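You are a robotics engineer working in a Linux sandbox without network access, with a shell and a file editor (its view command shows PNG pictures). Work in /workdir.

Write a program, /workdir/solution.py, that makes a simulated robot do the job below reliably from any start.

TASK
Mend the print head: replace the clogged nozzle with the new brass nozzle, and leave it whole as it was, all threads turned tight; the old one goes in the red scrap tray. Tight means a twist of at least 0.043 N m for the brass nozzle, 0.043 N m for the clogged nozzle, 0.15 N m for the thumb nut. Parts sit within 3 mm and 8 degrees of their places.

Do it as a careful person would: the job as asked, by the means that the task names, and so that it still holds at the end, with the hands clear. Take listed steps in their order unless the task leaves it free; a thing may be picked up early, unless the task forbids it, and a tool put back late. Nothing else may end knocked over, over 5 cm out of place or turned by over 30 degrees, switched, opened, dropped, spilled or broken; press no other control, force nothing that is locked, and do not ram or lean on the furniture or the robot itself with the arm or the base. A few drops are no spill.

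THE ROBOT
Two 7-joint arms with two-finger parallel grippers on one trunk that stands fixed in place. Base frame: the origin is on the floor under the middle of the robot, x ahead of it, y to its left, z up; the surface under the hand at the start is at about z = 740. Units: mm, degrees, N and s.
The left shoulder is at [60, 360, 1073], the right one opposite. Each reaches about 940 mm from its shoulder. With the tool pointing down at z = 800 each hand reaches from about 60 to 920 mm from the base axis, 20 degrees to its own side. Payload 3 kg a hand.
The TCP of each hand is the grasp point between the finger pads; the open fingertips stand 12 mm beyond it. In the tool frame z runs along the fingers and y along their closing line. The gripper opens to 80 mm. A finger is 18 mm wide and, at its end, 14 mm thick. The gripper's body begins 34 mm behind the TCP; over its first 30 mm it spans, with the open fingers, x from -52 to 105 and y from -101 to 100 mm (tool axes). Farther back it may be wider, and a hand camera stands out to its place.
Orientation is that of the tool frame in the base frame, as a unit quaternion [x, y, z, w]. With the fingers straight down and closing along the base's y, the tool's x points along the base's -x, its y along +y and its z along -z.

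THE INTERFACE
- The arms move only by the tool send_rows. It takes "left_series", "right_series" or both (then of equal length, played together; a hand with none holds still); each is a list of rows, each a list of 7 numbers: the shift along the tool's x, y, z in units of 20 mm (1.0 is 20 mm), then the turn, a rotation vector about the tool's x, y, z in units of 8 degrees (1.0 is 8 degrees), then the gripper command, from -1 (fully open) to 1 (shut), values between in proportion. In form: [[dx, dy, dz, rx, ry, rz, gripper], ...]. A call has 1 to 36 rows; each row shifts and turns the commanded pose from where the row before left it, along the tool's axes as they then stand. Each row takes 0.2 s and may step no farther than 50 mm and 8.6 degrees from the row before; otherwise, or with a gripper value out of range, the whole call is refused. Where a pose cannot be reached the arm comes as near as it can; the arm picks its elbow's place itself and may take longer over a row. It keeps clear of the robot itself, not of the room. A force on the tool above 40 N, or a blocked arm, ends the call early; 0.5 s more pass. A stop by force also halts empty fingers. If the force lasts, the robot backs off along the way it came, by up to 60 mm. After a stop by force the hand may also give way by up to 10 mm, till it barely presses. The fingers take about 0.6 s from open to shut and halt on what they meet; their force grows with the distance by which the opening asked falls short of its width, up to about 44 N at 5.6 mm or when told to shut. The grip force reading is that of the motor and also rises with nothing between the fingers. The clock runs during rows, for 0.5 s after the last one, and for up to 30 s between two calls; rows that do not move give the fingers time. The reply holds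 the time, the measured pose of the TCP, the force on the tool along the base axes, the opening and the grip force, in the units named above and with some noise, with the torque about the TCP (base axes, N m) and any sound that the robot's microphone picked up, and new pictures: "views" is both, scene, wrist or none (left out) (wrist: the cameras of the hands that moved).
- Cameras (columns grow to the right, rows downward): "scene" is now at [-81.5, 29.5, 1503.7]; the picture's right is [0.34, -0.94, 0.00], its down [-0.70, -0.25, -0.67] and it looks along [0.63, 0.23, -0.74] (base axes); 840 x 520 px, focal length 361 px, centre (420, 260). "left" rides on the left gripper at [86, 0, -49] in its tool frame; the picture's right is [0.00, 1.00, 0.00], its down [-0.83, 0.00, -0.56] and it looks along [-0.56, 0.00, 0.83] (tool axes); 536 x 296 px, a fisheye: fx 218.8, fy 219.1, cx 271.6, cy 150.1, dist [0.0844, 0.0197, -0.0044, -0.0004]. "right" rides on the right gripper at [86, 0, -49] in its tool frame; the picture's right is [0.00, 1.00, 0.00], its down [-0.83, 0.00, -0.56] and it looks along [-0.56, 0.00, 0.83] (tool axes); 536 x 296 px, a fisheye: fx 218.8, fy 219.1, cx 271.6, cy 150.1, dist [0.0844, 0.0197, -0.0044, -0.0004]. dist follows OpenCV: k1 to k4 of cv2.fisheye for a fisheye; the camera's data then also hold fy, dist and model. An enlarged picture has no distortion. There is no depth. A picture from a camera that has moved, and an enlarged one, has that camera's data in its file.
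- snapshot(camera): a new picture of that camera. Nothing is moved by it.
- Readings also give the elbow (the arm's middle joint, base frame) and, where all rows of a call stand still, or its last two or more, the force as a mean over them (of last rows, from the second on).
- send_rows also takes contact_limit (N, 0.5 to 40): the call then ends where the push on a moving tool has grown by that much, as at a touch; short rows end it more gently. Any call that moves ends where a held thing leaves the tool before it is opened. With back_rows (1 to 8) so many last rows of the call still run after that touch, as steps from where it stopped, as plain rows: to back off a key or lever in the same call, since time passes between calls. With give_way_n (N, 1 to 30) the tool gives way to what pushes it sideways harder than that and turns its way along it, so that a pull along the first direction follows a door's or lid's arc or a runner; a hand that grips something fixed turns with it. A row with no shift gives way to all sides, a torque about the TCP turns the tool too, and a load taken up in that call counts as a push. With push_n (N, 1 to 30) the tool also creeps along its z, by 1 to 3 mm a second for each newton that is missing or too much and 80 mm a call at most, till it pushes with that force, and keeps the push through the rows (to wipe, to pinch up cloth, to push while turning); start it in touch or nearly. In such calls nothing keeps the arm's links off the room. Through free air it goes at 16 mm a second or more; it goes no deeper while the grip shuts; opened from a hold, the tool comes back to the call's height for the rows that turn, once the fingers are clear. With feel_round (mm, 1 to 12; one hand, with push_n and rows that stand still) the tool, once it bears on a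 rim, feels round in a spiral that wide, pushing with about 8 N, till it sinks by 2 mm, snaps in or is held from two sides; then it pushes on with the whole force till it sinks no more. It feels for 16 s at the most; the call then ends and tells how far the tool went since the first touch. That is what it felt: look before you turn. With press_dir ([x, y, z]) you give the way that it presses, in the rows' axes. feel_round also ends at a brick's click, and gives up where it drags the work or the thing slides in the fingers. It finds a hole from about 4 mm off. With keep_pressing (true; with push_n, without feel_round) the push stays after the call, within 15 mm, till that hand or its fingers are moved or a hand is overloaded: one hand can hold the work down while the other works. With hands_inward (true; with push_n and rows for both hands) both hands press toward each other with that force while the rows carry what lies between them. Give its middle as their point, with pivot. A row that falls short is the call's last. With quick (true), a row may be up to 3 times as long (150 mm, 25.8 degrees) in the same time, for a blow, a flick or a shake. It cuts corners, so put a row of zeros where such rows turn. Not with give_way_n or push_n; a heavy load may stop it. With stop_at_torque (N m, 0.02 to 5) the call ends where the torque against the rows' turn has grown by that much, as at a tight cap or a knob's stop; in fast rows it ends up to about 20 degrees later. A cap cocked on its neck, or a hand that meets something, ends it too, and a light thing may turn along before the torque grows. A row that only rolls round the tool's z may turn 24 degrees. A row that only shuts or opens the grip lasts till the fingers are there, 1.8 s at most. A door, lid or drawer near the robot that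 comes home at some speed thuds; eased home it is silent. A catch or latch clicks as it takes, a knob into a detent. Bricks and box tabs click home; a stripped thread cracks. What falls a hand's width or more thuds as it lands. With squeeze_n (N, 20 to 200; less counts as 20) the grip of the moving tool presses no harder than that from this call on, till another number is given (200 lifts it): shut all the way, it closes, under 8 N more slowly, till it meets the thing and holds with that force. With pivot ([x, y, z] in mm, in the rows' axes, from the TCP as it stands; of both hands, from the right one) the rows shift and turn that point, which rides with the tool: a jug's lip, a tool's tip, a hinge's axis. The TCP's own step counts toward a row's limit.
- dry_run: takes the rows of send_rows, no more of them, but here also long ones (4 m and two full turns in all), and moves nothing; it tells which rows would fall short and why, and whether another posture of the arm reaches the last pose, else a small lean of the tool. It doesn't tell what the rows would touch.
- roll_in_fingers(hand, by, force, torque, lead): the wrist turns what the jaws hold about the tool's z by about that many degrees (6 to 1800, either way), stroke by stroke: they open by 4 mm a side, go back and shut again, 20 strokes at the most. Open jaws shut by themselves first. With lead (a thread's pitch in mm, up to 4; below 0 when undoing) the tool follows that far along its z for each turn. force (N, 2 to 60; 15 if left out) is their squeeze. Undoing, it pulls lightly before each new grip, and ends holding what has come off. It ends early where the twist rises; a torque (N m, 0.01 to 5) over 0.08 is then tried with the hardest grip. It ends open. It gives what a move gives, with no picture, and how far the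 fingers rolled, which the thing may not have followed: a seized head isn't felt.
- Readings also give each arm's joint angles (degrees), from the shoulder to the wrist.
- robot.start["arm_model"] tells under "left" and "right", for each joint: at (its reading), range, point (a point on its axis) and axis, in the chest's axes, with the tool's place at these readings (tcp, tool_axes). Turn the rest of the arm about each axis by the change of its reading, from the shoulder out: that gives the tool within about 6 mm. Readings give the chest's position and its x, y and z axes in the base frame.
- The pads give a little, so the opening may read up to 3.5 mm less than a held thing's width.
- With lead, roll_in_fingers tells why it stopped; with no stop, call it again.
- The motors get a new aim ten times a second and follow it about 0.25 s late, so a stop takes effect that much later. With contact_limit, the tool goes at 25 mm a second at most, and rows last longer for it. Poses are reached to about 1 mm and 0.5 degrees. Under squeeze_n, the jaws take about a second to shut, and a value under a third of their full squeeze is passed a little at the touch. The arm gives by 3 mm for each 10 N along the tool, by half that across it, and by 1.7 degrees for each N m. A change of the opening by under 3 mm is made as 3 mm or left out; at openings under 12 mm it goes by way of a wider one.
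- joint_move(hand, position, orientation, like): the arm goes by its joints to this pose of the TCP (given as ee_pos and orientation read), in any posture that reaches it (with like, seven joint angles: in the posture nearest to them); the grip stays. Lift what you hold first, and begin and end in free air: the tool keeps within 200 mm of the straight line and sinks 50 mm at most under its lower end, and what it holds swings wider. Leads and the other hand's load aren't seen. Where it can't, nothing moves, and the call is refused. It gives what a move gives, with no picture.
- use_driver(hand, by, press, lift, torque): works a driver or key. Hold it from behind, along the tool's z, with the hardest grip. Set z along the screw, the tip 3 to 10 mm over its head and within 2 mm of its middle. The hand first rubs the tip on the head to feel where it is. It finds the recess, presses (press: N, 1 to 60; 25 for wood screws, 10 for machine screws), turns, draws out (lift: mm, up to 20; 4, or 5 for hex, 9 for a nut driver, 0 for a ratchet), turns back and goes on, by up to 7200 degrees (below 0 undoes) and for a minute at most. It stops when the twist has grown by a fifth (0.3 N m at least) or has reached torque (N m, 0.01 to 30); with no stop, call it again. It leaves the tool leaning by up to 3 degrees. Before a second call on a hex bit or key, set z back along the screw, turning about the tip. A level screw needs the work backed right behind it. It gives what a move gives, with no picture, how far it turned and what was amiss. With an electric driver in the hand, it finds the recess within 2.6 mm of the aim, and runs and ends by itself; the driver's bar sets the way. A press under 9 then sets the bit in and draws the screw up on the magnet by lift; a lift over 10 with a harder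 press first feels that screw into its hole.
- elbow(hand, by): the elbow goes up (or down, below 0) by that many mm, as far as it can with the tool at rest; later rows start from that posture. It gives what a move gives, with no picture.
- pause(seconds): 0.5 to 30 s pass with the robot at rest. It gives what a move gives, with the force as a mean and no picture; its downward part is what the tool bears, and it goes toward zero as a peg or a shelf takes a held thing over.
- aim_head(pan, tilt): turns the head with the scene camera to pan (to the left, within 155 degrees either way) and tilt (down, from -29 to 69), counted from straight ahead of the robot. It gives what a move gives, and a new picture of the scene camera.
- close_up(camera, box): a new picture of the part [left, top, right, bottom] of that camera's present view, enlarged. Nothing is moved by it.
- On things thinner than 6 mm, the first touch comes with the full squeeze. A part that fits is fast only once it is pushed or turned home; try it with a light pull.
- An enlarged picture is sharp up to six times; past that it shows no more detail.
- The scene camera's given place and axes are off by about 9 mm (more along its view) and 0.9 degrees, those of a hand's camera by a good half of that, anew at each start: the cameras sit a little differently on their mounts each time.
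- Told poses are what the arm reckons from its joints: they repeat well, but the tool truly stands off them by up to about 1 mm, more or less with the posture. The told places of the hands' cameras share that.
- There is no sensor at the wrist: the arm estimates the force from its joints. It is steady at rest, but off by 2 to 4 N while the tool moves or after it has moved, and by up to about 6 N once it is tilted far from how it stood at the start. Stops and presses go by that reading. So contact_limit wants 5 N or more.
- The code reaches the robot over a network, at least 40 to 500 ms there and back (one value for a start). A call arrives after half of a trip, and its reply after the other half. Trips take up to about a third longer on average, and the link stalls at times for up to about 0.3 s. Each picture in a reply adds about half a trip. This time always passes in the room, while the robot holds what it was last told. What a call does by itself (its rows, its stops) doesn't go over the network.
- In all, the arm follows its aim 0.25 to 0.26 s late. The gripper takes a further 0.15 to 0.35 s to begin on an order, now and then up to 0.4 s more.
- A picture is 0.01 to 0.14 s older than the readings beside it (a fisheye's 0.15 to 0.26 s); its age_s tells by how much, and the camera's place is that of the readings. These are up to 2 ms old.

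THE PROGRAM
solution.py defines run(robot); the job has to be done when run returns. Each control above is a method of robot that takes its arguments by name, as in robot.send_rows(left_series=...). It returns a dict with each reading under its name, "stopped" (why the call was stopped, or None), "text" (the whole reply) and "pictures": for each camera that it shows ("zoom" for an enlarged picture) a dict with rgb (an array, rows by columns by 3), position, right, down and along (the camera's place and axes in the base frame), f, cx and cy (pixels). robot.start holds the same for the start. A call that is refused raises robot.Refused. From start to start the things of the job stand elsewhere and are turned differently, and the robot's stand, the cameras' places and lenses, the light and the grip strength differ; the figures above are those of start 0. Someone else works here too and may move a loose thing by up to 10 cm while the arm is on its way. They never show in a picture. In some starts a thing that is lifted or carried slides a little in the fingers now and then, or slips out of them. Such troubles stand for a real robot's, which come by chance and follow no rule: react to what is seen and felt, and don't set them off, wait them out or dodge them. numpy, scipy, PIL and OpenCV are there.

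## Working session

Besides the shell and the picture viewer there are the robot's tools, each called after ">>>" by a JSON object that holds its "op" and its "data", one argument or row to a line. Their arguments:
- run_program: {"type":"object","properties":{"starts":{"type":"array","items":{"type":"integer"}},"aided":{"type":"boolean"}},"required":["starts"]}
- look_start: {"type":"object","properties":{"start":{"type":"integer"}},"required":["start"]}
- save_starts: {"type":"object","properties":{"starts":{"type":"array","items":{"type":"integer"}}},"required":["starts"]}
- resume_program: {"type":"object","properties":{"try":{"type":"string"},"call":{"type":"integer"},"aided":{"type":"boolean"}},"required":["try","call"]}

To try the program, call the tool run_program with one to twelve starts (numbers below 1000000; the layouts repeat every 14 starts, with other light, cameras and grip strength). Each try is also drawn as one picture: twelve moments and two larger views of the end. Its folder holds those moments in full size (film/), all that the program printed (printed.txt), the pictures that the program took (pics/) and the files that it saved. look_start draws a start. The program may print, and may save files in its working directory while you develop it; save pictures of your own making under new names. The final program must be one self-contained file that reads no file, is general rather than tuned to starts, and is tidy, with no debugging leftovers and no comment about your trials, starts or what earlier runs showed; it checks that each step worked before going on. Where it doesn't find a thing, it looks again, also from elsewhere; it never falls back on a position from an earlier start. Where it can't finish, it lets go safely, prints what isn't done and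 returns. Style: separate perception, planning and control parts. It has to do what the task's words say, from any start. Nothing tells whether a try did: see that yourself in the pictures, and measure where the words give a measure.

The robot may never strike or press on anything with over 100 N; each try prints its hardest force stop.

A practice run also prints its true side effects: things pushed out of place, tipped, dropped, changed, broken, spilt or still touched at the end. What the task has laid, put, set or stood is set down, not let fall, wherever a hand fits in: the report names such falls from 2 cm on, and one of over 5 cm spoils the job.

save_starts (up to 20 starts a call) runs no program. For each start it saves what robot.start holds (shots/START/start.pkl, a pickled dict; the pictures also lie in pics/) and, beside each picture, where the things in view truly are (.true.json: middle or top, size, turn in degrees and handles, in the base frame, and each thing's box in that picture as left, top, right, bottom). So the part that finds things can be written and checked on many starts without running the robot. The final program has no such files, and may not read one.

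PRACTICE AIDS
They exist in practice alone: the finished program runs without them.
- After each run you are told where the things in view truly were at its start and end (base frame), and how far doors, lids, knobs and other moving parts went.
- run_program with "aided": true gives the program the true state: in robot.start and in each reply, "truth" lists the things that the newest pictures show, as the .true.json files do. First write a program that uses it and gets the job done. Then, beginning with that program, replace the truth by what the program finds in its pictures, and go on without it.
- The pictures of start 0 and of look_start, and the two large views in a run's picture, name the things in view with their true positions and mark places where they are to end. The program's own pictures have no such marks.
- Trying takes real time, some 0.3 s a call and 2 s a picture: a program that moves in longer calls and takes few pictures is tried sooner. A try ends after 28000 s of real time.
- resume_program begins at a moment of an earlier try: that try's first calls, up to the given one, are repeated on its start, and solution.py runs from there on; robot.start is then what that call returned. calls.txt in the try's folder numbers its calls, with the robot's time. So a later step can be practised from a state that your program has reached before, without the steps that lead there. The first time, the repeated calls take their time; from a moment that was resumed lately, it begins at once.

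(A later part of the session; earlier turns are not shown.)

View /workdir/pics/m.png

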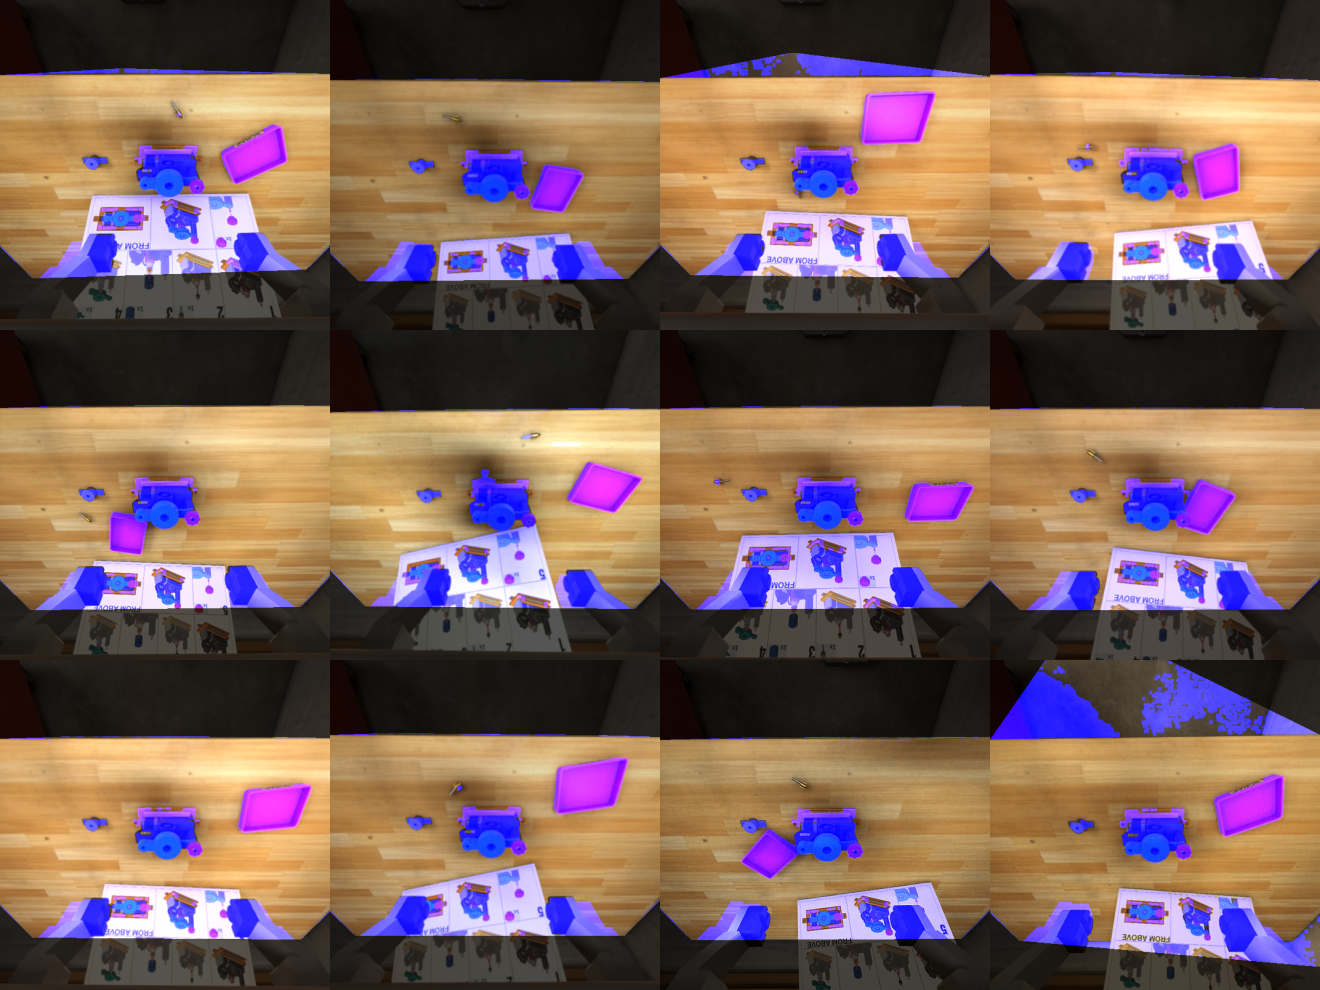

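```bash
cd /workdir && ls -la . src dev && cat build.sh && cat src/a_head.py
```

```text
.:
total 116
drwxr-xr-x  9 agent agent  4096 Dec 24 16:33 .
drwxr-xr-x 22 root  root   4096 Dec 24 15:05 ..
drwxr-xr-x  2 agent agent  4096 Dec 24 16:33 __pycache__
-rwxr-xr-x  1 agent agent   245 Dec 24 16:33 build.sh
drwxr-xr-x  2 agent agent  4096 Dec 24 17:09 dev
drwxr-xr-x  2 agent agent  4096 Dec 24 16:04 pics
drwxr-xr-x 26 agent agent  4096 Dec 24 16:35 runs
drwxr-xr-x 16 agent agent  4096 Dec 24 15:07 shots
-rw-r--r--  1 agent agent 77677 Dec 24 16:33 solution.py
drwxr-xr-x  2 agent agent  4096 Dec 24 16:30 src
drwxr-xr-x  3 agent agent  4096 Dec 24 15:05 start0

dev:
total 148
drwxr-xr-x 2 agent agent 4096 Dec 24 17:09 .
drwxr-xr-x 9 agent agent 4096 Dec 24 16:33 ..
-rw-r--r-- 1 agent agent 1658 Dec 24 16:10 M.pkl
-rw-r--r-- 1 agent agent 3592 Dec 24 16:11 M2.pkl
-rw-r--r-- 1 agent agent 4906 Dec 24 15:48 base.py
-rw-r--r-- 1 agent agent 1697 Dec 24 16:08 cal1.py
-rw-r--r-- 1 agent agent 1844 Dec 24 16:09 cal2.py
-rw-r--r-- 1 agent agent 1298 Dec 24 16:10 cal3.py
-rw-r--r-- 1 agent agent 1640 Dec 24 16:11 cal4.py
-rw-r--r-- 1 agent agent 1941 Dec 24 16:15 cal5.py
-rw-r--r-- 1 agent agent 5961 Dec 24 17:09 debug.py
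-rw-r--r-- 1 agent agent 1065 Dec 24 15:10 e1.py
-rw-r--r-- 1 agent agent 2497 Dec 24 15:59 e10.py
-rw-r--r-- 1 agent agent 1365 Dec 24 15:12 e2.py
-rw-r--r-- 1 agent agent  758 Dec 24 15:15 e3.py
-rw-r--r-- 1 agent agent 1370 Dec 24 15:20 e4.py
-rw-r--r-- 1 agent agent  370 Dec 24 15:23 e5.py
-rw-r--r-- 1 agent agent 1393 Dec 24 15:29 e6.py
-rw-r--r-- 1 agent agent 1378 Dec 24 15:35 e7.py
-rw-r--r-- 1 agent agent 1695 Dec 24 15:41 e8.py
-rw-r--r-- 1 agent agent 1326 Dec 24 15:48 e9.py
-rw-r--r-- 1 agent agent  460 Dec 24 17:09 ed.py
-rw-r--r-- 1 agent agent 3021 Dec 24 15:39 kin0.py
-rw-r--r-- 1 agent agent 5660 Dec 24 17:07 lib.py
-rw-r--r-- 1 agent agent  664 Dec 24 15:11 mont.py
-rw-r--r-- 1 agent agent 2636 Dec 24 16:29 plan_test.py
-rw-r--r-- 1 agent agent  842 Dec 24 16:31 pt2.py
-rw-r--r-- 1 agent agent 4991 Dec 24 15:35 st6.py
-rw-r--r-- 1 agent agent 1329 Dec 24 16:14 t.py
-rw-r--r-- 1 agent agent  675 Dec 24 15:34 t1.py
-rw-r--r-- 1 agent agent  330 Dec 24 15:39 t2.py
-rw-r--r-- 1 agent agent  478 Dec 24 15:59 t3.py
-rw-r--r-- 1 agent agent  499 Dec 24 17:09 v1.py

src:
total 88
drwxr-xr-x 2 agent agent  4096 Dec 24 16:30 .
drwxr-xr-x 9 agent agent  4096 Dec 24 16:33 ..
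-rw-r--r-- 1 agent agent 10485 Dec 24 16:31 a_head.py
-rw-r--r-- 1 agent agent 17709 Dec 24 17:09 b_percep.py
-rw-r--r-- 1 agent agent 19717 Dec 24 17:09 c_plan.py
-rw-r--r-- 1 agent agent  8078 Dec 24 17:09 d_ctrl.py
-rw-r--r-- 1 agent agent 17440 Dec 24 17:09 e_job.py
#!/bin/bash
cd /workdir
if [ "$1" = final ]; then cat src/[a-e]*.py > solution.py; else cat src/[a-e]*.py dev/debug.py $1 > solution.py; fi
python -m py_compile solution.py && wc -l solution.py; python -m pyflakes solution.py 2>/dev/null | head
"""Replace the clogged nozzle of the print head and put the head together again.

Lengths are in mm and angles in degrees. A pose is a 4 x 4 matrix, in the base frame unless said otherwise.
The file has five parts: geometry, perception, planning, control, and the job itself.
"""
import itertools
from dataclasses import dataclass, field, replace
from functools import lru_cache, partial

import cv2
import numpy as np
from scipy.spatial.transform import Rotation

# ======================================================================================================================
# GEOMETRY: poses, and the shapes of the things
# ======================================================================================================================

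UP = np.array([0.0, 0.0, 1.0])
TABLE_HEIGHT = 740.0        # roughly; it is measured at the print head
inv = np.linalg.inv


def shift(x=0.0, y=0.0, z=0.0):
    pose = np.eye(4)
    pose[:3, 3] = x, y, z
    return pose


def turn(x=0.0, y=0.0, z=0.0):
    """The pose of a rotation vector."""
    pose = np.eye(4)
    pose[:3, :3] = cv2.Rodrigues(np.radians([float(x), float(y), float(z)]))[0]
    return pose


def turn_of(pose):
    return Rotation.from_matrix(pose[:3, :3]).as_rotvec(degrees=True)


def nudge(step):
    """The pose of three shifts and three turns."""
    return shift(*step[:3]) @ turn(*step[3:6])


def moved(pose, points):
    return np.asarray(points, float) @ pose[:3, :3].T + pose[:3, 3]


def at(pose):
    return pose[:3, 3].copy()


def put_at(pose, position):
    return shift(*(position - at(pose))) @ pose


def length(vector):
    return float(np.linalg.norm(vector))


def azimuth(vector):
    return float(np.degrees(np.arctan2(vector[1], vector[0])))


def heading(angle):
    return np.array([np.cos(np.radians(angle)), np.sin(np.radians(angle)), 0.0])


def angle_between(a, b):
    return float(np.degrees(np.arccos(np.clip(a @ b / length(a) / length(b), -1, 1))))


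def is_near(first, last, distance, angle):
    return length(at(first) - at(last)) < distance and length(turn_of(inv(first) @ last)) < angle


def disc(radius, z, x=0.0, y=0.0, corners=40):
    angles = np.linspace(0, 2 * np.pi, corners, endpoint=False)
    return np.c_[x + radius * np.cos(angles), y + radius * np.sin(angles), np.full(corners, float(z))]


def drum(radius, bottom, top, x=0.0, y=0.0):
    return np.vstack([disc(radius, bottom, x, y), disc(radius, top, x, y)])


def box(xs, ys, zs):
    return np.array(list(itertools.product(xs, ys, zs)), float)


@dataclass
class Colour:
    """A colour, in terms of the logarithms of red, green and blue."""
    cue: tuple                  # weights whose sum is higher on this colour than beside it
    redness: tuple = (-9, 9)    # the range of red less green
    yellowness: tuple = (-9, 9)     # of green less blue
    brightness: tuple = (0, 9)      # of green

    def covers(self, tones):
        red, green, blue = np.moveaxis(tones, -1, 0)
        tests = ((red - green, self.redness), (green - blue, self.yellowness), (green, self.brightness))
        return np.all([(value > low) & (value < high) for value, (low, high) in tests], axis=0)


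TEAL = Colour((-0.7, 0.7, 0), redness=(-9, -0.1), yellowness=(-0.15, 0.4))
RED = Colour((0.45, -0.9, 0.45), redness=(0.6, 9))
BLUE = Colour((-0.7, 0, 0.7), redness=(-9, 0.05), yellowness=(-9, -0.15))
ORANGE = Colour((0.8, -0.2, -0.6), redness=(0.33, 0.9), yellowness=(0.4, 9))
BRASS = Colour((0, 1, -1), redness=(0.1, 0.7), yellowness=(0.6, 9))
GREY = Colour((-0.7, -0.3, 1), redness=(-0.15, 0.3), yellowness=(-0.15, 0.3))
WHITE = Colour((-0.4, 0, 0.8), redness=(-0.15, 0.2), yellowness=(-0.15, 0.24), brightness=(4.7, 9))
DARK = Colour((-0.33, -0.34, -0.33), redness=(-0.2, 0.6), brightness=(0, 4.15))
WOOD = Colour((0, 0, 0), redness=(0.02, 0.42), yellowness=(0.2, 0.7), brightness=(4.1, 9))


@dataclass
class Patch:
    """A region of one colour: a union of convex pieces, each given by its corners."""
    colour: Colour
    pieces: list
    facing: int = 0     # +1 or -1 for a flat mark that shows only from above or from below


@dataclass(eq=False)
class Kind:
    """A thing's look, and how it rests on the table. Its z axis points up when it is in use."""
    name: str
    shape: list                 # patches, those in front first; the first one's colour is what catches the eye
    middle: tuple               # the middle of that colour, and where the jaws take the thing
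    radius: float               # about the radius of that colour, and half of what the jaws take
    rests: list                 # (pose at the table's origin, the yaws that look different)
    solids: list = None         # boxes (pose, xs, ys, zs) to keep clear of; the bounding box if left out
    seat: np.ndarray = None     # its pose on the print head
    grip: float = 0.0           # the TCP's height in its frame, for a grip from above
    squeeze: float = 200.0      # N
    entry: float = 0.0          # how far above its seat it is clear of what it sits on
    thread: float = 0.0         # how far above its seat the thread starts
    torque: float = 0.0         # N m, to tighten it with
    corners: np.ndarray = field(init=False)

    def __post_init__(self):
        self.corners = np.vstack([piece for patch in self.shape for piece in patch.pieces])
        if self.solids is None:
            self.solids = [(np.eye(4), *np.c_[self.corners.min(axis=0), self.corners.max(axis=0)])]


ANY_YAW, ONE_YAW = range(0, 360, 15), (0,)
PITCH = 0.8


def lying(radius, middle):
    """A round part on its side, its top toward x."""
    return shift(z=radius) @ turn(y=90) @ shift(z=-middle)


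def overturned(height):
    return shift(z=height) @ turn(x=180)


def upright_boxes(*spans):
    return [(np.eye(4), *span) for span in spans]


def nozzle_kind(name, colour):
    head = [drum(6.4, 20.1, 28.9), np.vstack([drum(3.05, 28.9, 32.7), disc(0.7, 37)])]
    return Kind(name, [Patch(colour, head), Patch(GREY, [drum(2.0, 0, 20.1)])], (0, 0, 24.5), 6.5,
                [(lying(6.5, 24.5), ANY_YAW)], seat=shift(z=80), grip=35.3, entry=20, thread=6, torque=0.07)


NEW_NOZZLE, OLD_NOZZLE = nozzle_kind("brass nozzle", BRASS), nozzle_kind("clogged nozzle", DARK)
NUT = Kind("thumb nut",
           [Patch(RED, [drum(11.5, 6.4, 17.1), drum(8, 0, 6.4),
                        *(drum(4.27, 6.4, 17.1, *8.36 * heading(a)[:2])[::2] for a in range(0, 360, 45))]),
            Patch(Colour((-0.5, 1, -0.5)), [disc(4.7, 17.1)], 1), Patch(DARK, [disc(2.75, 17.1)], 1),
            Patch(DARK, [disc(2.75, 0)], -1)],
           (0, 0, 11.7), 12.7, [(np.eye(4), (0, 15, 30)), (overturned(17.1), (0, 15, 30)), (lying(12, 11.7), ANY_YAW)],
           seat=shift(48, 0, 103.9), grip=23.4, entry=10.5, thread=5, torque=0.22)
SOCK = Kind("silicone sock",
            [Patch(BLUE, [drum(10.9, 0, 24)]), Patch(DARK, [disc(4.2, 24)], 1), Patch(DARK, [disc(7.5, 0)], -1)],
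            (0, 0, 12), 11, [(np.eye(4), ONE_YAW), (overturned(24), ONE_YAW), (lying(11, 12), ANY_YAW)],
            seat=shift(z=88), grip=22, squeeze=20, entry=29)
DUCT = Kind("fan duct",
            [Patch(TEAL, [np.vstack([drum(24.75, 0, 15.9), disc(24.25, 16.5)]),
                          drum(9.5, 0, 14.25, x=-42), box((-42, 0), (-8.2, 8.2), (0, 13.4)),
                          drum(9.9, 0, 5.7, x=48), box((0, 48), (-7.5, 7.5), (0, 5.7))]),
             Patch(Colour((0, -0.8, 0.4)), [disc(7.8, 16.5)], 1), Patch(DARK, [disc(3.2, 14.25, x=-42)], 1)],
            (0, 0, 8), 25, [(np.eye(4), ANY_YAW), (overturned(16.5), ANY_YAW)],
            upright_boxes(((-24, 24), (-24, 24), (0, 16.5)), ((-52, 0), (-10, 10), (0, 14.3)), ((0, 58), (-10, 10), (0, 6))),
            seat=shift(z=98), grip=15.5, entry=19)
TRAY_FLOOR = 4.0
TRAY = Kind("red scrap tray",
            [Patch(RED, [np.vstack([disc(5, z, a * x, b * y, 16) for a in (-1, 1) for b in (-1, 1)
                                    for x, y, z in ((50.4, 35.5, 0), (54.6, 39.6, 23))])])],
            (0, 0, 12), 48, [(np.eye(4), range(0, 180, 10))],
            upright_boxes(*(((-60, 60), ys, (0, 23)) for ys in ((-45, -39), (39, 45))),
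                          *((xs, (-45, 45), (0, 23)) for xs in ((-60, -54), (54, 60)))))
HOLDER = Kind("holder", [Patch(GREY, [drum(14, 0, 24), box((-29, 29), (-7.5, 7.5), (0, 4))])],
              (0, 0, 12), 15, [(np.eye(4), range(0, 180, 15))],
              upright_boxes(((-14, 14), (-14, 14), (0, 25)), ((-29, 29), (-8, 8), (0, 8))))
LEAFLET = Kind("leaflet", [Patch(WHITE, [np.array([(x, y, z) for x, z in ((0, 0), (96, 265)) for y in (-210, 210)], float)])],
               (40, 0, 110), 140, [(np.eye(4), range(-88, 89, 8))], [(turn(y=20), (-4, 150), (-215, 215), (0, 286))])

# The print head's frame lies on the table under the nozzle; x runs toward the stud and y toward the fan.
HEAD = Kind("print head",
            [Patch(TEAL, [moved(DUCT.seat, piece) for piece in DUCT.shape[0].pieces]),
             Patch(RED, [drum(12, 110, 121, x=48)]),
             Patch(ORANGE, [box((-65.5, 65.5), (-33, 33), (0, 4)), box((-80, 80), (-7, 7), (0, 4))])],
            (0, 0, 108), 24, [(np.eye(4), ANY_YAW)],
            upright_boxes(((-66, 66), (-33, 33), (0, 4)), ((-80, 80), (-7, 7), (0, 8)), ((-52, 52), (-29, 29), (0, 17)),
                          ((-57, 57), (-21, 21), (0, 48)), ((-16, 16), (-24, 26), (46, 78)),
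                          ((-12, 12), (-12, 12), (48, 89)), ((-7, 7), (-7, 7), (88, 100)),
                          ((-61, -21), (-8, 8), (48, 90)), ((-56, -28), (-8, 8), (90, 98)), ((-45, -39), (-3, 3), (98, 106)),
                          ((40, 56), (-8, 8), (48, 98)), ((45, 51), (-3, 3), (98, 114))))

CAMERA_ON_TOOL = np.array([85.9, 0.0, -48.2])
FINGERTIP = 12.0


def pad_pieces(opening):
    """The two black finger pads, in the tool's frame."""
    profile = ((9.4, -5.7, 8.9), (9.4, 8.6, 8.9), (5.5, 11.5, 8.9), (-5.5, 11.5, 8.9), (-9, 8.6, 8.9), (-9, -5.7, 8))
    return [np.array([(x, side * (opening / 2 + y), z) for x, z, back in profile for y in (0.2, back)])
            for side in (-1, 1)]


def hand_pieces(opening):
    """All that the hand's camera sees of its own hand, in the tool's frame."""
    fingers = [np.vstack([box((-11, 11), side * (opening / 2 + np.array(ys)), (z,)) for ys, z in levels])
               for side in (-1, 1) for levels in ((((8, 15), 9), ((8, 15), -6)), (((8, 18), -6), ((8, 28), -34)))]
    return [*pad_pieces(opening), *fingers, box((-22, 22), (-101, 101), (-50, -34))]
```

```bash
cd /workdir && cat src/b_percep.py
```

```text
# ======================================================================================================================
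# PERCEPTION: shapes are fitted to the colour edges of pictures
# ======================================================================================================================

def camera_pose(picture):
    pose = np.eye(4)
    pose[:3] = np.array([picture[key] for key in ("right", "down", "along", "position")]).T
    return pose


def zoom_box(picture, point, zoom):
    """The part of a camera's plain picture to enlarge, round a point given in the camera's frame."""
    off_axis = np.arctan2(length(point[:2]), point[2])
    if "dist" in picture:
        radius = off_axis * np.polyval([*picture["dist"][::-1], 1], off_axis ** 2)
    else:
        radius = np.tan(min(off_axis, 1.4))
    pixel = (picture["cx"], picture["cy"]) + picture["f"] * radius * point[:2] / max(length(point[:2]), 1e-6)
    size = np.array(picture["rgb"].shape[1::-1])
    half = size / zoom / 2
    pixel = np.clip(pixel, half, size - half)
    return np.r_[pixel - half, pixel + half].tolist()


class View:
    """An undistorted picture and where it was taken from. A hand's view also knows its tool and jaws."""

    def __init__(self, picture, tool=None, opening=None, mount=np.zeros(6)):
        self.rgb = picture["rgb"]
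        self.tones = cv2.GaussianBlur(np.log(self.rgb.astype(np.float32) + 14), (0, 0), 0.8)
        self.size = np.array(self.rgb.shape[1::-1])
        self.focal, self.centre = picture["f"], np.array([picture["cx"], picture["cy"]])
        self.told = camera_pose(picture)
        if tool is not None:
            self.told[:3, 3] = moved(tool, CAMERA_ON_TOOL)
        self.tool, self.opening = tool, opening
        self.eye = self.eye_for(mount)

    def eye_for(self, mount):
        """The camera's pose, given its error of shift and turn along the tool's axes."""
        pivot = put_at(np.eye(4) if self.tool is None else self.tool, at(self.told))
        return pivot @ nudge(mount) @ inv(pivot) @ self.told

    def pixels(self, points):
        """The pixels of points given in the camera's frame."""
        return self.centre + self.focal * points[..., :2] / np.maximum(points[..., 2:], 1)

    def project(self, points):
        return self.pixels(moved(inv(self.eye), points))

    def on_level(self, pixel, z):
        ray = self.eye[:3, :3] @ np.r_[(pixel - self.centre) / self.focal, 1]
        return at(self.eye) + ray * (z - self.eye[2, 3]) / min(ray[2], -1e-3)

    def shows(self, pixels, margin=0):
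        return np.all((pixels >= margin) & (pixels <= self.size - 1 - margin), axis=-1)

    def mask(self, pieces):
        """The pixels covered by convex pieces given in the camera's frame."""
        mask = np.zeros(self.rgb.shape[:2], np.uint8)
        for piece in pieces:
            hull = cv2.convexHull(np.clip(self.pixels(piece), -2e4, 2e4).astype(np.float32))
            cv2.fillConvexPoly(mask, np.round(hull * 8).astype(np.int32), 1, shift=3)
        return mask

    def hidden(self, others=()):
        """The pixels covered by the camera's own hand and by other pieces, given in the base frame."""
        own = [] if self.tool is None else [moved(self.tool, piece) for piece in hand_pieces(self.opening)]
        return self.mask([moved(inv(self.eye), piece) for piece in [*own, *others]])


def sample(image, pixels):
    pixels = np.asarray(pixels, np.float32)
    grid = pixels.reshape(len(pixels), -1, 2)
    values = cv2.remap(image, grid[..., 0], grid[..., 1], cv2.INTER_LINEAR, borderMode=cv2.BORDER_REPLICATE)
    return values.reshape(pixels.shape[:-1] + image.shape[2:])


def outline(view, shape, seen, hidden, spacing=4):
    """Points on the visible outline of a shape whose pose in the camera's frame is seen; their normals and cues."""
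    found, in_front = [np.zeros((0, 8))], np.zeros_like(hidden)
    for patch in shape:
        if patch.facing * (inv(seen)[2, 3] - patch.pieces[0][0, 2]) < 0.3 * abs(patch.facing) * length(at(seen)):
            continue
        pieces = [moved(seen, piece) for piece in patch.pieces]
        inside = view.mask(pieces)
        if not patch.facing:
            inside = in_front = inside | in_front
        for local, piece in zip(patch.pieces, pieces):
            pixels = view.pixels(piece)
            hull = cv2.convexHull(pixels.astype(np.float32), returnPoints=False)[:, 0]
            sides = pixels[np.roll(hull, -1)] - pixels[hull]
            spans = np.linalg.norm(sides, axis=1) + 1e-6
            ends = np.cumsum(spans)
            along = np.arange(0, ends[-1], max(spacing, ends[-1] / 400))
            side = np.searchsorted(ends, along)
            share = 1 - (ends[side] - along) / spans[side]
            points = local[hull[side]] + share[:, None] * (local[np.roll(hull, -1)[side]] - local[hull[side]])
            normals = sides[side, ::-1] * (1, -1) / spans[side, None]
            here = view.pixels(moved(seen, points))
            keep = view.shows(here, 5) & (sample(inside, here + 2 * normals) == 0)
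            keep &= (sample(hidden, here + 3 * normals) == 0) & (sample(hidden, here - 3 * normals) == 0)
            found.append(np.c_[points, normals, np.tile(patch.colour.cue, (len(points), 1))][keep])
    return np.split(np.vstack(found), [3, 5], axis=1)


def edge_offsets(view, pixels, normals, cues, reach):
    """How far along each normal the cue falls most steeply, and how steeply."""
    steps = np.arange(-reach - 2, reach + 2.1, 0.5)
    levels = np.einsum("nmc,nc->nm", sample(view.tones, pixels[:, None] + steps[:, None] * normals[:, None]), cues)
    fall, steps = levels[:, :-4] - levels[:, 4:], steps[2:-2]
    favoured = np.sqrt(np.maximum(fall, 0)) * np.exp(-0.5 * (steps / reach) ** 2)
    favoured[:, 1:-1] *= (fall[:, 1:-1] >= fall[:, :-2]) & (fall[:, 1:-1] >= fall[:, 2:])
    best, rows = favoured[:, 1:-1].argmax(axis=1) + 1, np.arange(len(pixels))
    before, peak, after = (fall[rows, best + k] for k in (-1, 0, 1))
    fine = np.clip(0.25 * (after - before) / np.maximum(2 * peak - before - after, 1e-6), -0.25, 0.25)
    return steps[best] + fine, np.where(favoured[rows, best] > 0, peak, 0)


@dataclass
class Sight:
    """A shape in a view; seen(parameters) gives the shape's pose in the camera's frame."""
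    view: View
    shape: list
    seen: object
    hidden: np.ndarray


def fit(sights, spreads, start=None, reaches=(14, 9, 5, 3, 3)):
    """The parameters, each near zero within its spread, that lay the outlines on edges; and each sight's share that do."""
    spreads = np.asarray(spreads, float)
    free = np.flatnonzero(spreads)
    values = np.zeros(len(spreads)) if start is None else np.array(start, float)
    for reach in reaches:
        matches = []
        for sight in sights:
            points, normals, cues = outline(sight.view, sight.shape, sight.seen(values), sight.hidden)
            if len(points) < 12:
                matches.append((sight, np.zeros((0, 3)), np.zeros((0, 2)), np.zeros(0), np.zeros(0)))
                continue
            pixels = sight.view.pixels(moved(sight.seen(values), points))
            offsets, steepness = edge_offsets(sight.view, pixels, normals, cues, reach)
            trust = np.clip((steepness - 0.04) / 0.12, 0, 1)
            matches.append((sight, points, normals, np.sum(pixels * normals, axis=1) + offsets, trust))

        def misses(trial):
            return [np.sum(s.view.pixels(moved(s.seen(trial), p)) * n, axis=1) - goal for s, p, n, goal, _ in matches]

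        base, trusts = np.concatenate(misses(values)), np.concatenate([match[4] for match in matches])
        slopes = np.array([np.concatenate(misses(values + 0.02 * np.eye(len(values))[k])) - base for k in free]).T / 0.02
        step = np.zeros(len(free))
        for scale in np.geomspace(reach, max(0.7, reach / 6), 6):
            weights = trusts / (1 + ((base + slopes @ step) / scale) ** 2) ** 2 / 4
            normal = slopes.T @ (weights[:, None] * slopes) + np.diag(spreads[free] ** -2)
            step = -np.linalg.solve(normal, slopes.T @ (weights * base) + values[free] / spreads[free] ** 2)
        values[free] += step
    shares = [np.sum((np.abs(miss) < 1.6) * (match[4] > 0.25)) / max(len(miss), 12)
              for miss, match in zip(misses(values), matches)]
    return values, np.array(shares)


def slide(view, shape, seen, hidden, reach):
    """Slide the shape across the picture, by up to reach pixels, to where its outline meets the most edges."""
    points, normals, cues = outline(view, shape, seen, hidden)
    if len(points) < 12:
        return 0.0, seen
    points, normals, cues = (part[::1 + len(points) // 90] for part in (points, normals, cues))
    stride = max(1.5, reach / 12)
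    steps = np.arange(-reach, reach + 0.1, stride)
    shifts = np.array(list(itertools.product(steps, steps)))
    pixels, across = view.pixels(moved(seen, points))[:, None] + shifts, 1.3 * stride * normals[:, None]
    fall = sample(view.tones, pixels - across) - sample(view.tones, pixels + across)
    scores = np.clip(np.einsum("nmc,nc->nm", fall, cues), -0.1, 0.35).mean(axis=0)
    depth = moved(seen, points)[:, 2].mean()
    return scores.max(), shift(*shifts[scores.argmax()] * depth / view.focal) @ seen


def colour_match(view, shape, seen, hidden):
    """From 0 to 1: whether the shape's solid patches have their colours, and the first one's ends at its outline."""
    masks = [view.mask([moved(seen, piece) for piece in patch.pieces]) for patch in shape if not patch.facing]
    width = 2 * int(0.1 * np.sqrt(masks[0].sum())) + 5
    around = cv2.dilate(masks[0], np.ones((width, width))) > cv2.dilate(masks[0], np.ones((3, 3)))

    def share(colour, region):
        tones = view.tones[region & (hidden == 0)]
        return colour.covers(tones).mean() if len(tones) > 8 else 0.5

    corners = view.pixels(moved(seen, np.vstack(shape[0].pieces)))
    in_sight = view.shows(corners).mean() * np.sum(masks[0] > hidden) / max(masks[0].sum(), 1)
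    match = min(1, in_sight / 0.3) * min(1, 1.3 - 1.3 * share(shape[0].colour, around))
    in_front = np.zeros_like(hidden)
    for patch, mask in zip(shape, masks):
        match *= min(1, share(patch.colour, mask > in_front) / 0.5)
        in_front |= mask
    return match


SURE = 0.4      # the quality from which a fit is believed
MOUNT_SPREAD = (5, 5, 5, 0.35, 0.35, 0.35)
ON_TABLE = (15, 15, 0.3, 0.2, 0.2, 20)


def refine(view, kind, pose, spreads=ON_TABLE, others=(), axes=np.eye(4), reach=3.0):
    """Fit a pose that is right to about reach mm. The spreads are along the given axes. Returns pose and quality."""
    pivot = put_at(axes, moved(pose, kind.middle))
    seen = inv(view.eye) @ pivot
    sight = Sight(view, kind.shape, lambda step: seen @ nudge(step) @ inv(pivot) @ pose, view.hidden(others))
    first = int(np.clip(reach * view.focal / max(seen[2, 3], 1), 4, 40))
    step, shares = fit([sight], spreads, reaches=np.geomspace(first, 3, 5).round().tolist() + [3])
    quality = shares[0] * colour_match(view, kind.shape, sight.seen(step), sight.hidden)
    return view.eye @ sight.seen(step), quality


def blobs(view, kind, level, hidden):
    """Pixels that stand out in the kind's colour at the kind's size, the plainest first."""
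    distance = length(view.on_level(view.size / 2, level) - at(view.eye))
    size = kind.radius * view.focal / min(distance, 1500)
    shrink = max(1.0, size / 6)
    coloured = (kind.shape[0].colour.covers(view.tones) & (hidden == 0)).astype(np.float32)
    coloured = cv2.resize(coloured, None, fx=1 / shrink, fy=1 / shrink, interpolation=cv2.INTER_AREA)
    near, wide = (cv2.GaussianBlur(coloured, (0, 0), share * size / shrink, borderType=cv2.BORDER_CONSTANT)
                  for share in (0.6, 1.6))
    contrast = near - wide
    peaks = np.argwhere((contrast >= cv2.dilate(contrast, np.ones((7, 7)))) & (contrast > 0.1))
    return (peaks[np.argsort(-contrast[tuple(peaks.T)]), ::-1] + 0.5) * shrink - 0.5


def search(view, kind, table, allowed=lambda point: True, others=(), tries=5):
    """Where a thing rests in the view: a list of (quality, pose), the best first."""
    hidden, found = view.hidden(others), []
    level = table + moved(kind.rests[0][0], kind.middle)[2]
    pixels = [pixel for pixel in blobs(view, kind, level, hidden)[:60] if allowed(view.on_level(pixel, level))]
    for pixel in pixels[:tries]:
        for rest, yaws in kind.rests:
            height = table + moved(rest, kind.middle)[2]
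            spot = view.on_level(pixel, height)
            reach = 0.5 * kind.radius * view.focal / length(spot - at(view.eye))
            guesses = []
            for yaw in yaws:
                pose = turn(z=azimuth(spot - at(view.eye)) + yaw) @ rest
                pose = shift(*(spot - moved(pose, kind.middle))) @ pose
                score, seen = slide(view, kind.shape, inv(view.eye) @ pose, hidden, reach)
                there = view.on_level(view.pixels(moved(seen, kind.middle)), height)
                guesses.append((score, shift(*(there - spot)) @ pose))
            for _, guess in sorted(guesses, key=lambda guess: -guess[0])[:2]:
                pose, quality = refine(view, kind, guess, others=others, reach=0.25 * kind.radius)
                found.append((quality, pose))
    return sorted(found, key=lambda hit: -hit[0])


def in_hand(view, kind, held):
    """The pose in the tool's frame of a held thing, and the quality.

    One camera can hardly tell a shift along its ray, so the pose is kept unless the thing has plainly slid or swung."""
    jaws = view.tool @ np.diag([1, min(1, view.opening / (2 * kind.radius)) if kind is SOCK else 1, 1, 1])
    middle = moved(held, kind.middle)

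    def fitted(slid, swung, give):
        guess = shift(*middle) @ nudge((0, 0, slid, 0, swung, 0)) @ shift(*-middle) @ held
        pose, quality = refine(view, kind, jaws @ guess, (0.1 * give, 0.5, 3, 0.5, 3 * give, 3), axes=view.tool, reach=4)
        pose = inv(jaws) @ pose
        return put_at(turn(*turn_of(pose)), at(pose)), quality

    pose, quality = fitted(0, 0, 0)
    loose = max((fitted(slid, swung, 1) for slid in (0, 5, -5) for swung in (0, 15, -15)), key=lambda result: result[1])
    if loose[1] > quality + 0.25:
        return loose
    slid = (moved(pose, kind.middle) - middle)[2]
    return shift(z=-slid * (abs(slid) < 1.5)) @ pose, quality


def on_seat(view, kind, seat, others=()):
    """How far above its seat a part is, and the quality."""
    results = [refine(view, kind, seat @ shift(z=height) @ turn(z=yaw), (0.4, 0.4, 3, 0.4, 0.4, 15 * (kind is NUT) + 0.5), others)
               for height in np.arange(0, kind.entry + 1, 5) for yaw in ((0, 15, 30) if kind is NUT else (0,))]
    pose, quality = max(results, key=lambda result: result[1])
    return (inv(seat) @ pose)[2, 3], quality


def calibrate_on_pads(view):
    """The error of a hand camera's mount, from where it sees the finger pads; and how well they fit."""
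    sight = pad_sight(view)
    middle = moved(inv(view.told), at(view.tool))
    results = []
    for depth in (-10, -5, 0, 5, 10):
        seen = shift(*middle * depth / length(middle)) @ inv(view.told) @ view.tool
        seen = slide(view, sight.shape, seen, sight.hidden, 0.15 * view.focal)[1]
        start = np.r_[at(inv(seen)) - CAMERA_ON_TOOL, 0, 0, 0]
        mount, shares = fit([sight], MOUNT_SPREAD, start)
        results.append((shares[0], mount))
    return max(results, key=lambda result: result[0])[::-1]


def pad_sight(view):
    return Sight(view, [Patch(DARK, pad_pieces(view.opening))], lambda values: inv(view.eye_for(values[:6])) @ view.tool,
                 np.zeros(view.rgb.shape[:2], np.uint8))


def calibrate_on_head(pad_view, views, mount, head):
    """The mount's error, the print head's pose and the nut's yaw on it, from views all round; and the worst fit."""
    def sights(values):
        result = [pad_sight(pad_view)]
        nut = [moved(head @ nudge(values[6:12]) @ NUT.seat, drum(13.5, 0, 17.5))]
        for view in views:
            def seen(values, view=view):
                return inv(view.eye_for(values[:6])) @ head @ nudge(values[6:12])

            view.eye = view.eye_for(values[:6])
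            result += [Sight(view, DUCT.shape, lambda v, seen=seen: seen(v) @ DUCT.seat, view.hidden(nut)),
                       Sight(view, NUT.shape, lambda v, seen=seen: seen(v) @ NUT.seat @ turn(z=v[12]), view.hidden())]
        return result

    spreads = (*MOUNT_SPREAD, 10, 10, 10, 0, 0, 5, 30)
    values = np.r_[mount, np.zeros(7)]
    values = fit(sights(values), spreads, values, reaches=(30, 20, 12, 8))[0]
    values, shares = max((fit(sights(values), spreads, np.r_[values[:12], yaw], reaches=(6, 4, 3, 3)) for yaw in (-15, 0, 15)),
                         key=lambda result: result[1].sum())
    return values[:6], head @ nudge(values[6:12]), values[12], np.median(shares[1::2])


def wood_mask(view):
    """Where the view shows bare table."""
    wood = (WOOD.covers(view.tones) & (view.hidden() == 0)).astype(np.uint8)
    return cv2.morphologyEx(wood, cv2.MORPH_CLOSE, np.ones((5, 5)))


def table_mask(view, point):
    """The table's top in the view: the hull of the stretch of wood that lies nearest round a point of it."""
    wood = cv2.morphologyEx(wood_mask(view), cv2.MORPH_OPEN, np.ones((7, 7)))
    labels = cv2.connectedComponents(wood)[1]
    ring = sample(labels.astype(np.float32), np.round(view.project(point + disc(100, 0, corners=120)))).astype(int)
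    top = np.argwhere(labels == np.bincount(ring[ring > 0], minlength=1).argmax())[:, ::-1]
    return cv2.fillConvexPoly(np.zeros_like(wood), cv2.convexHull(top.astype(np.int32)), 1)
```

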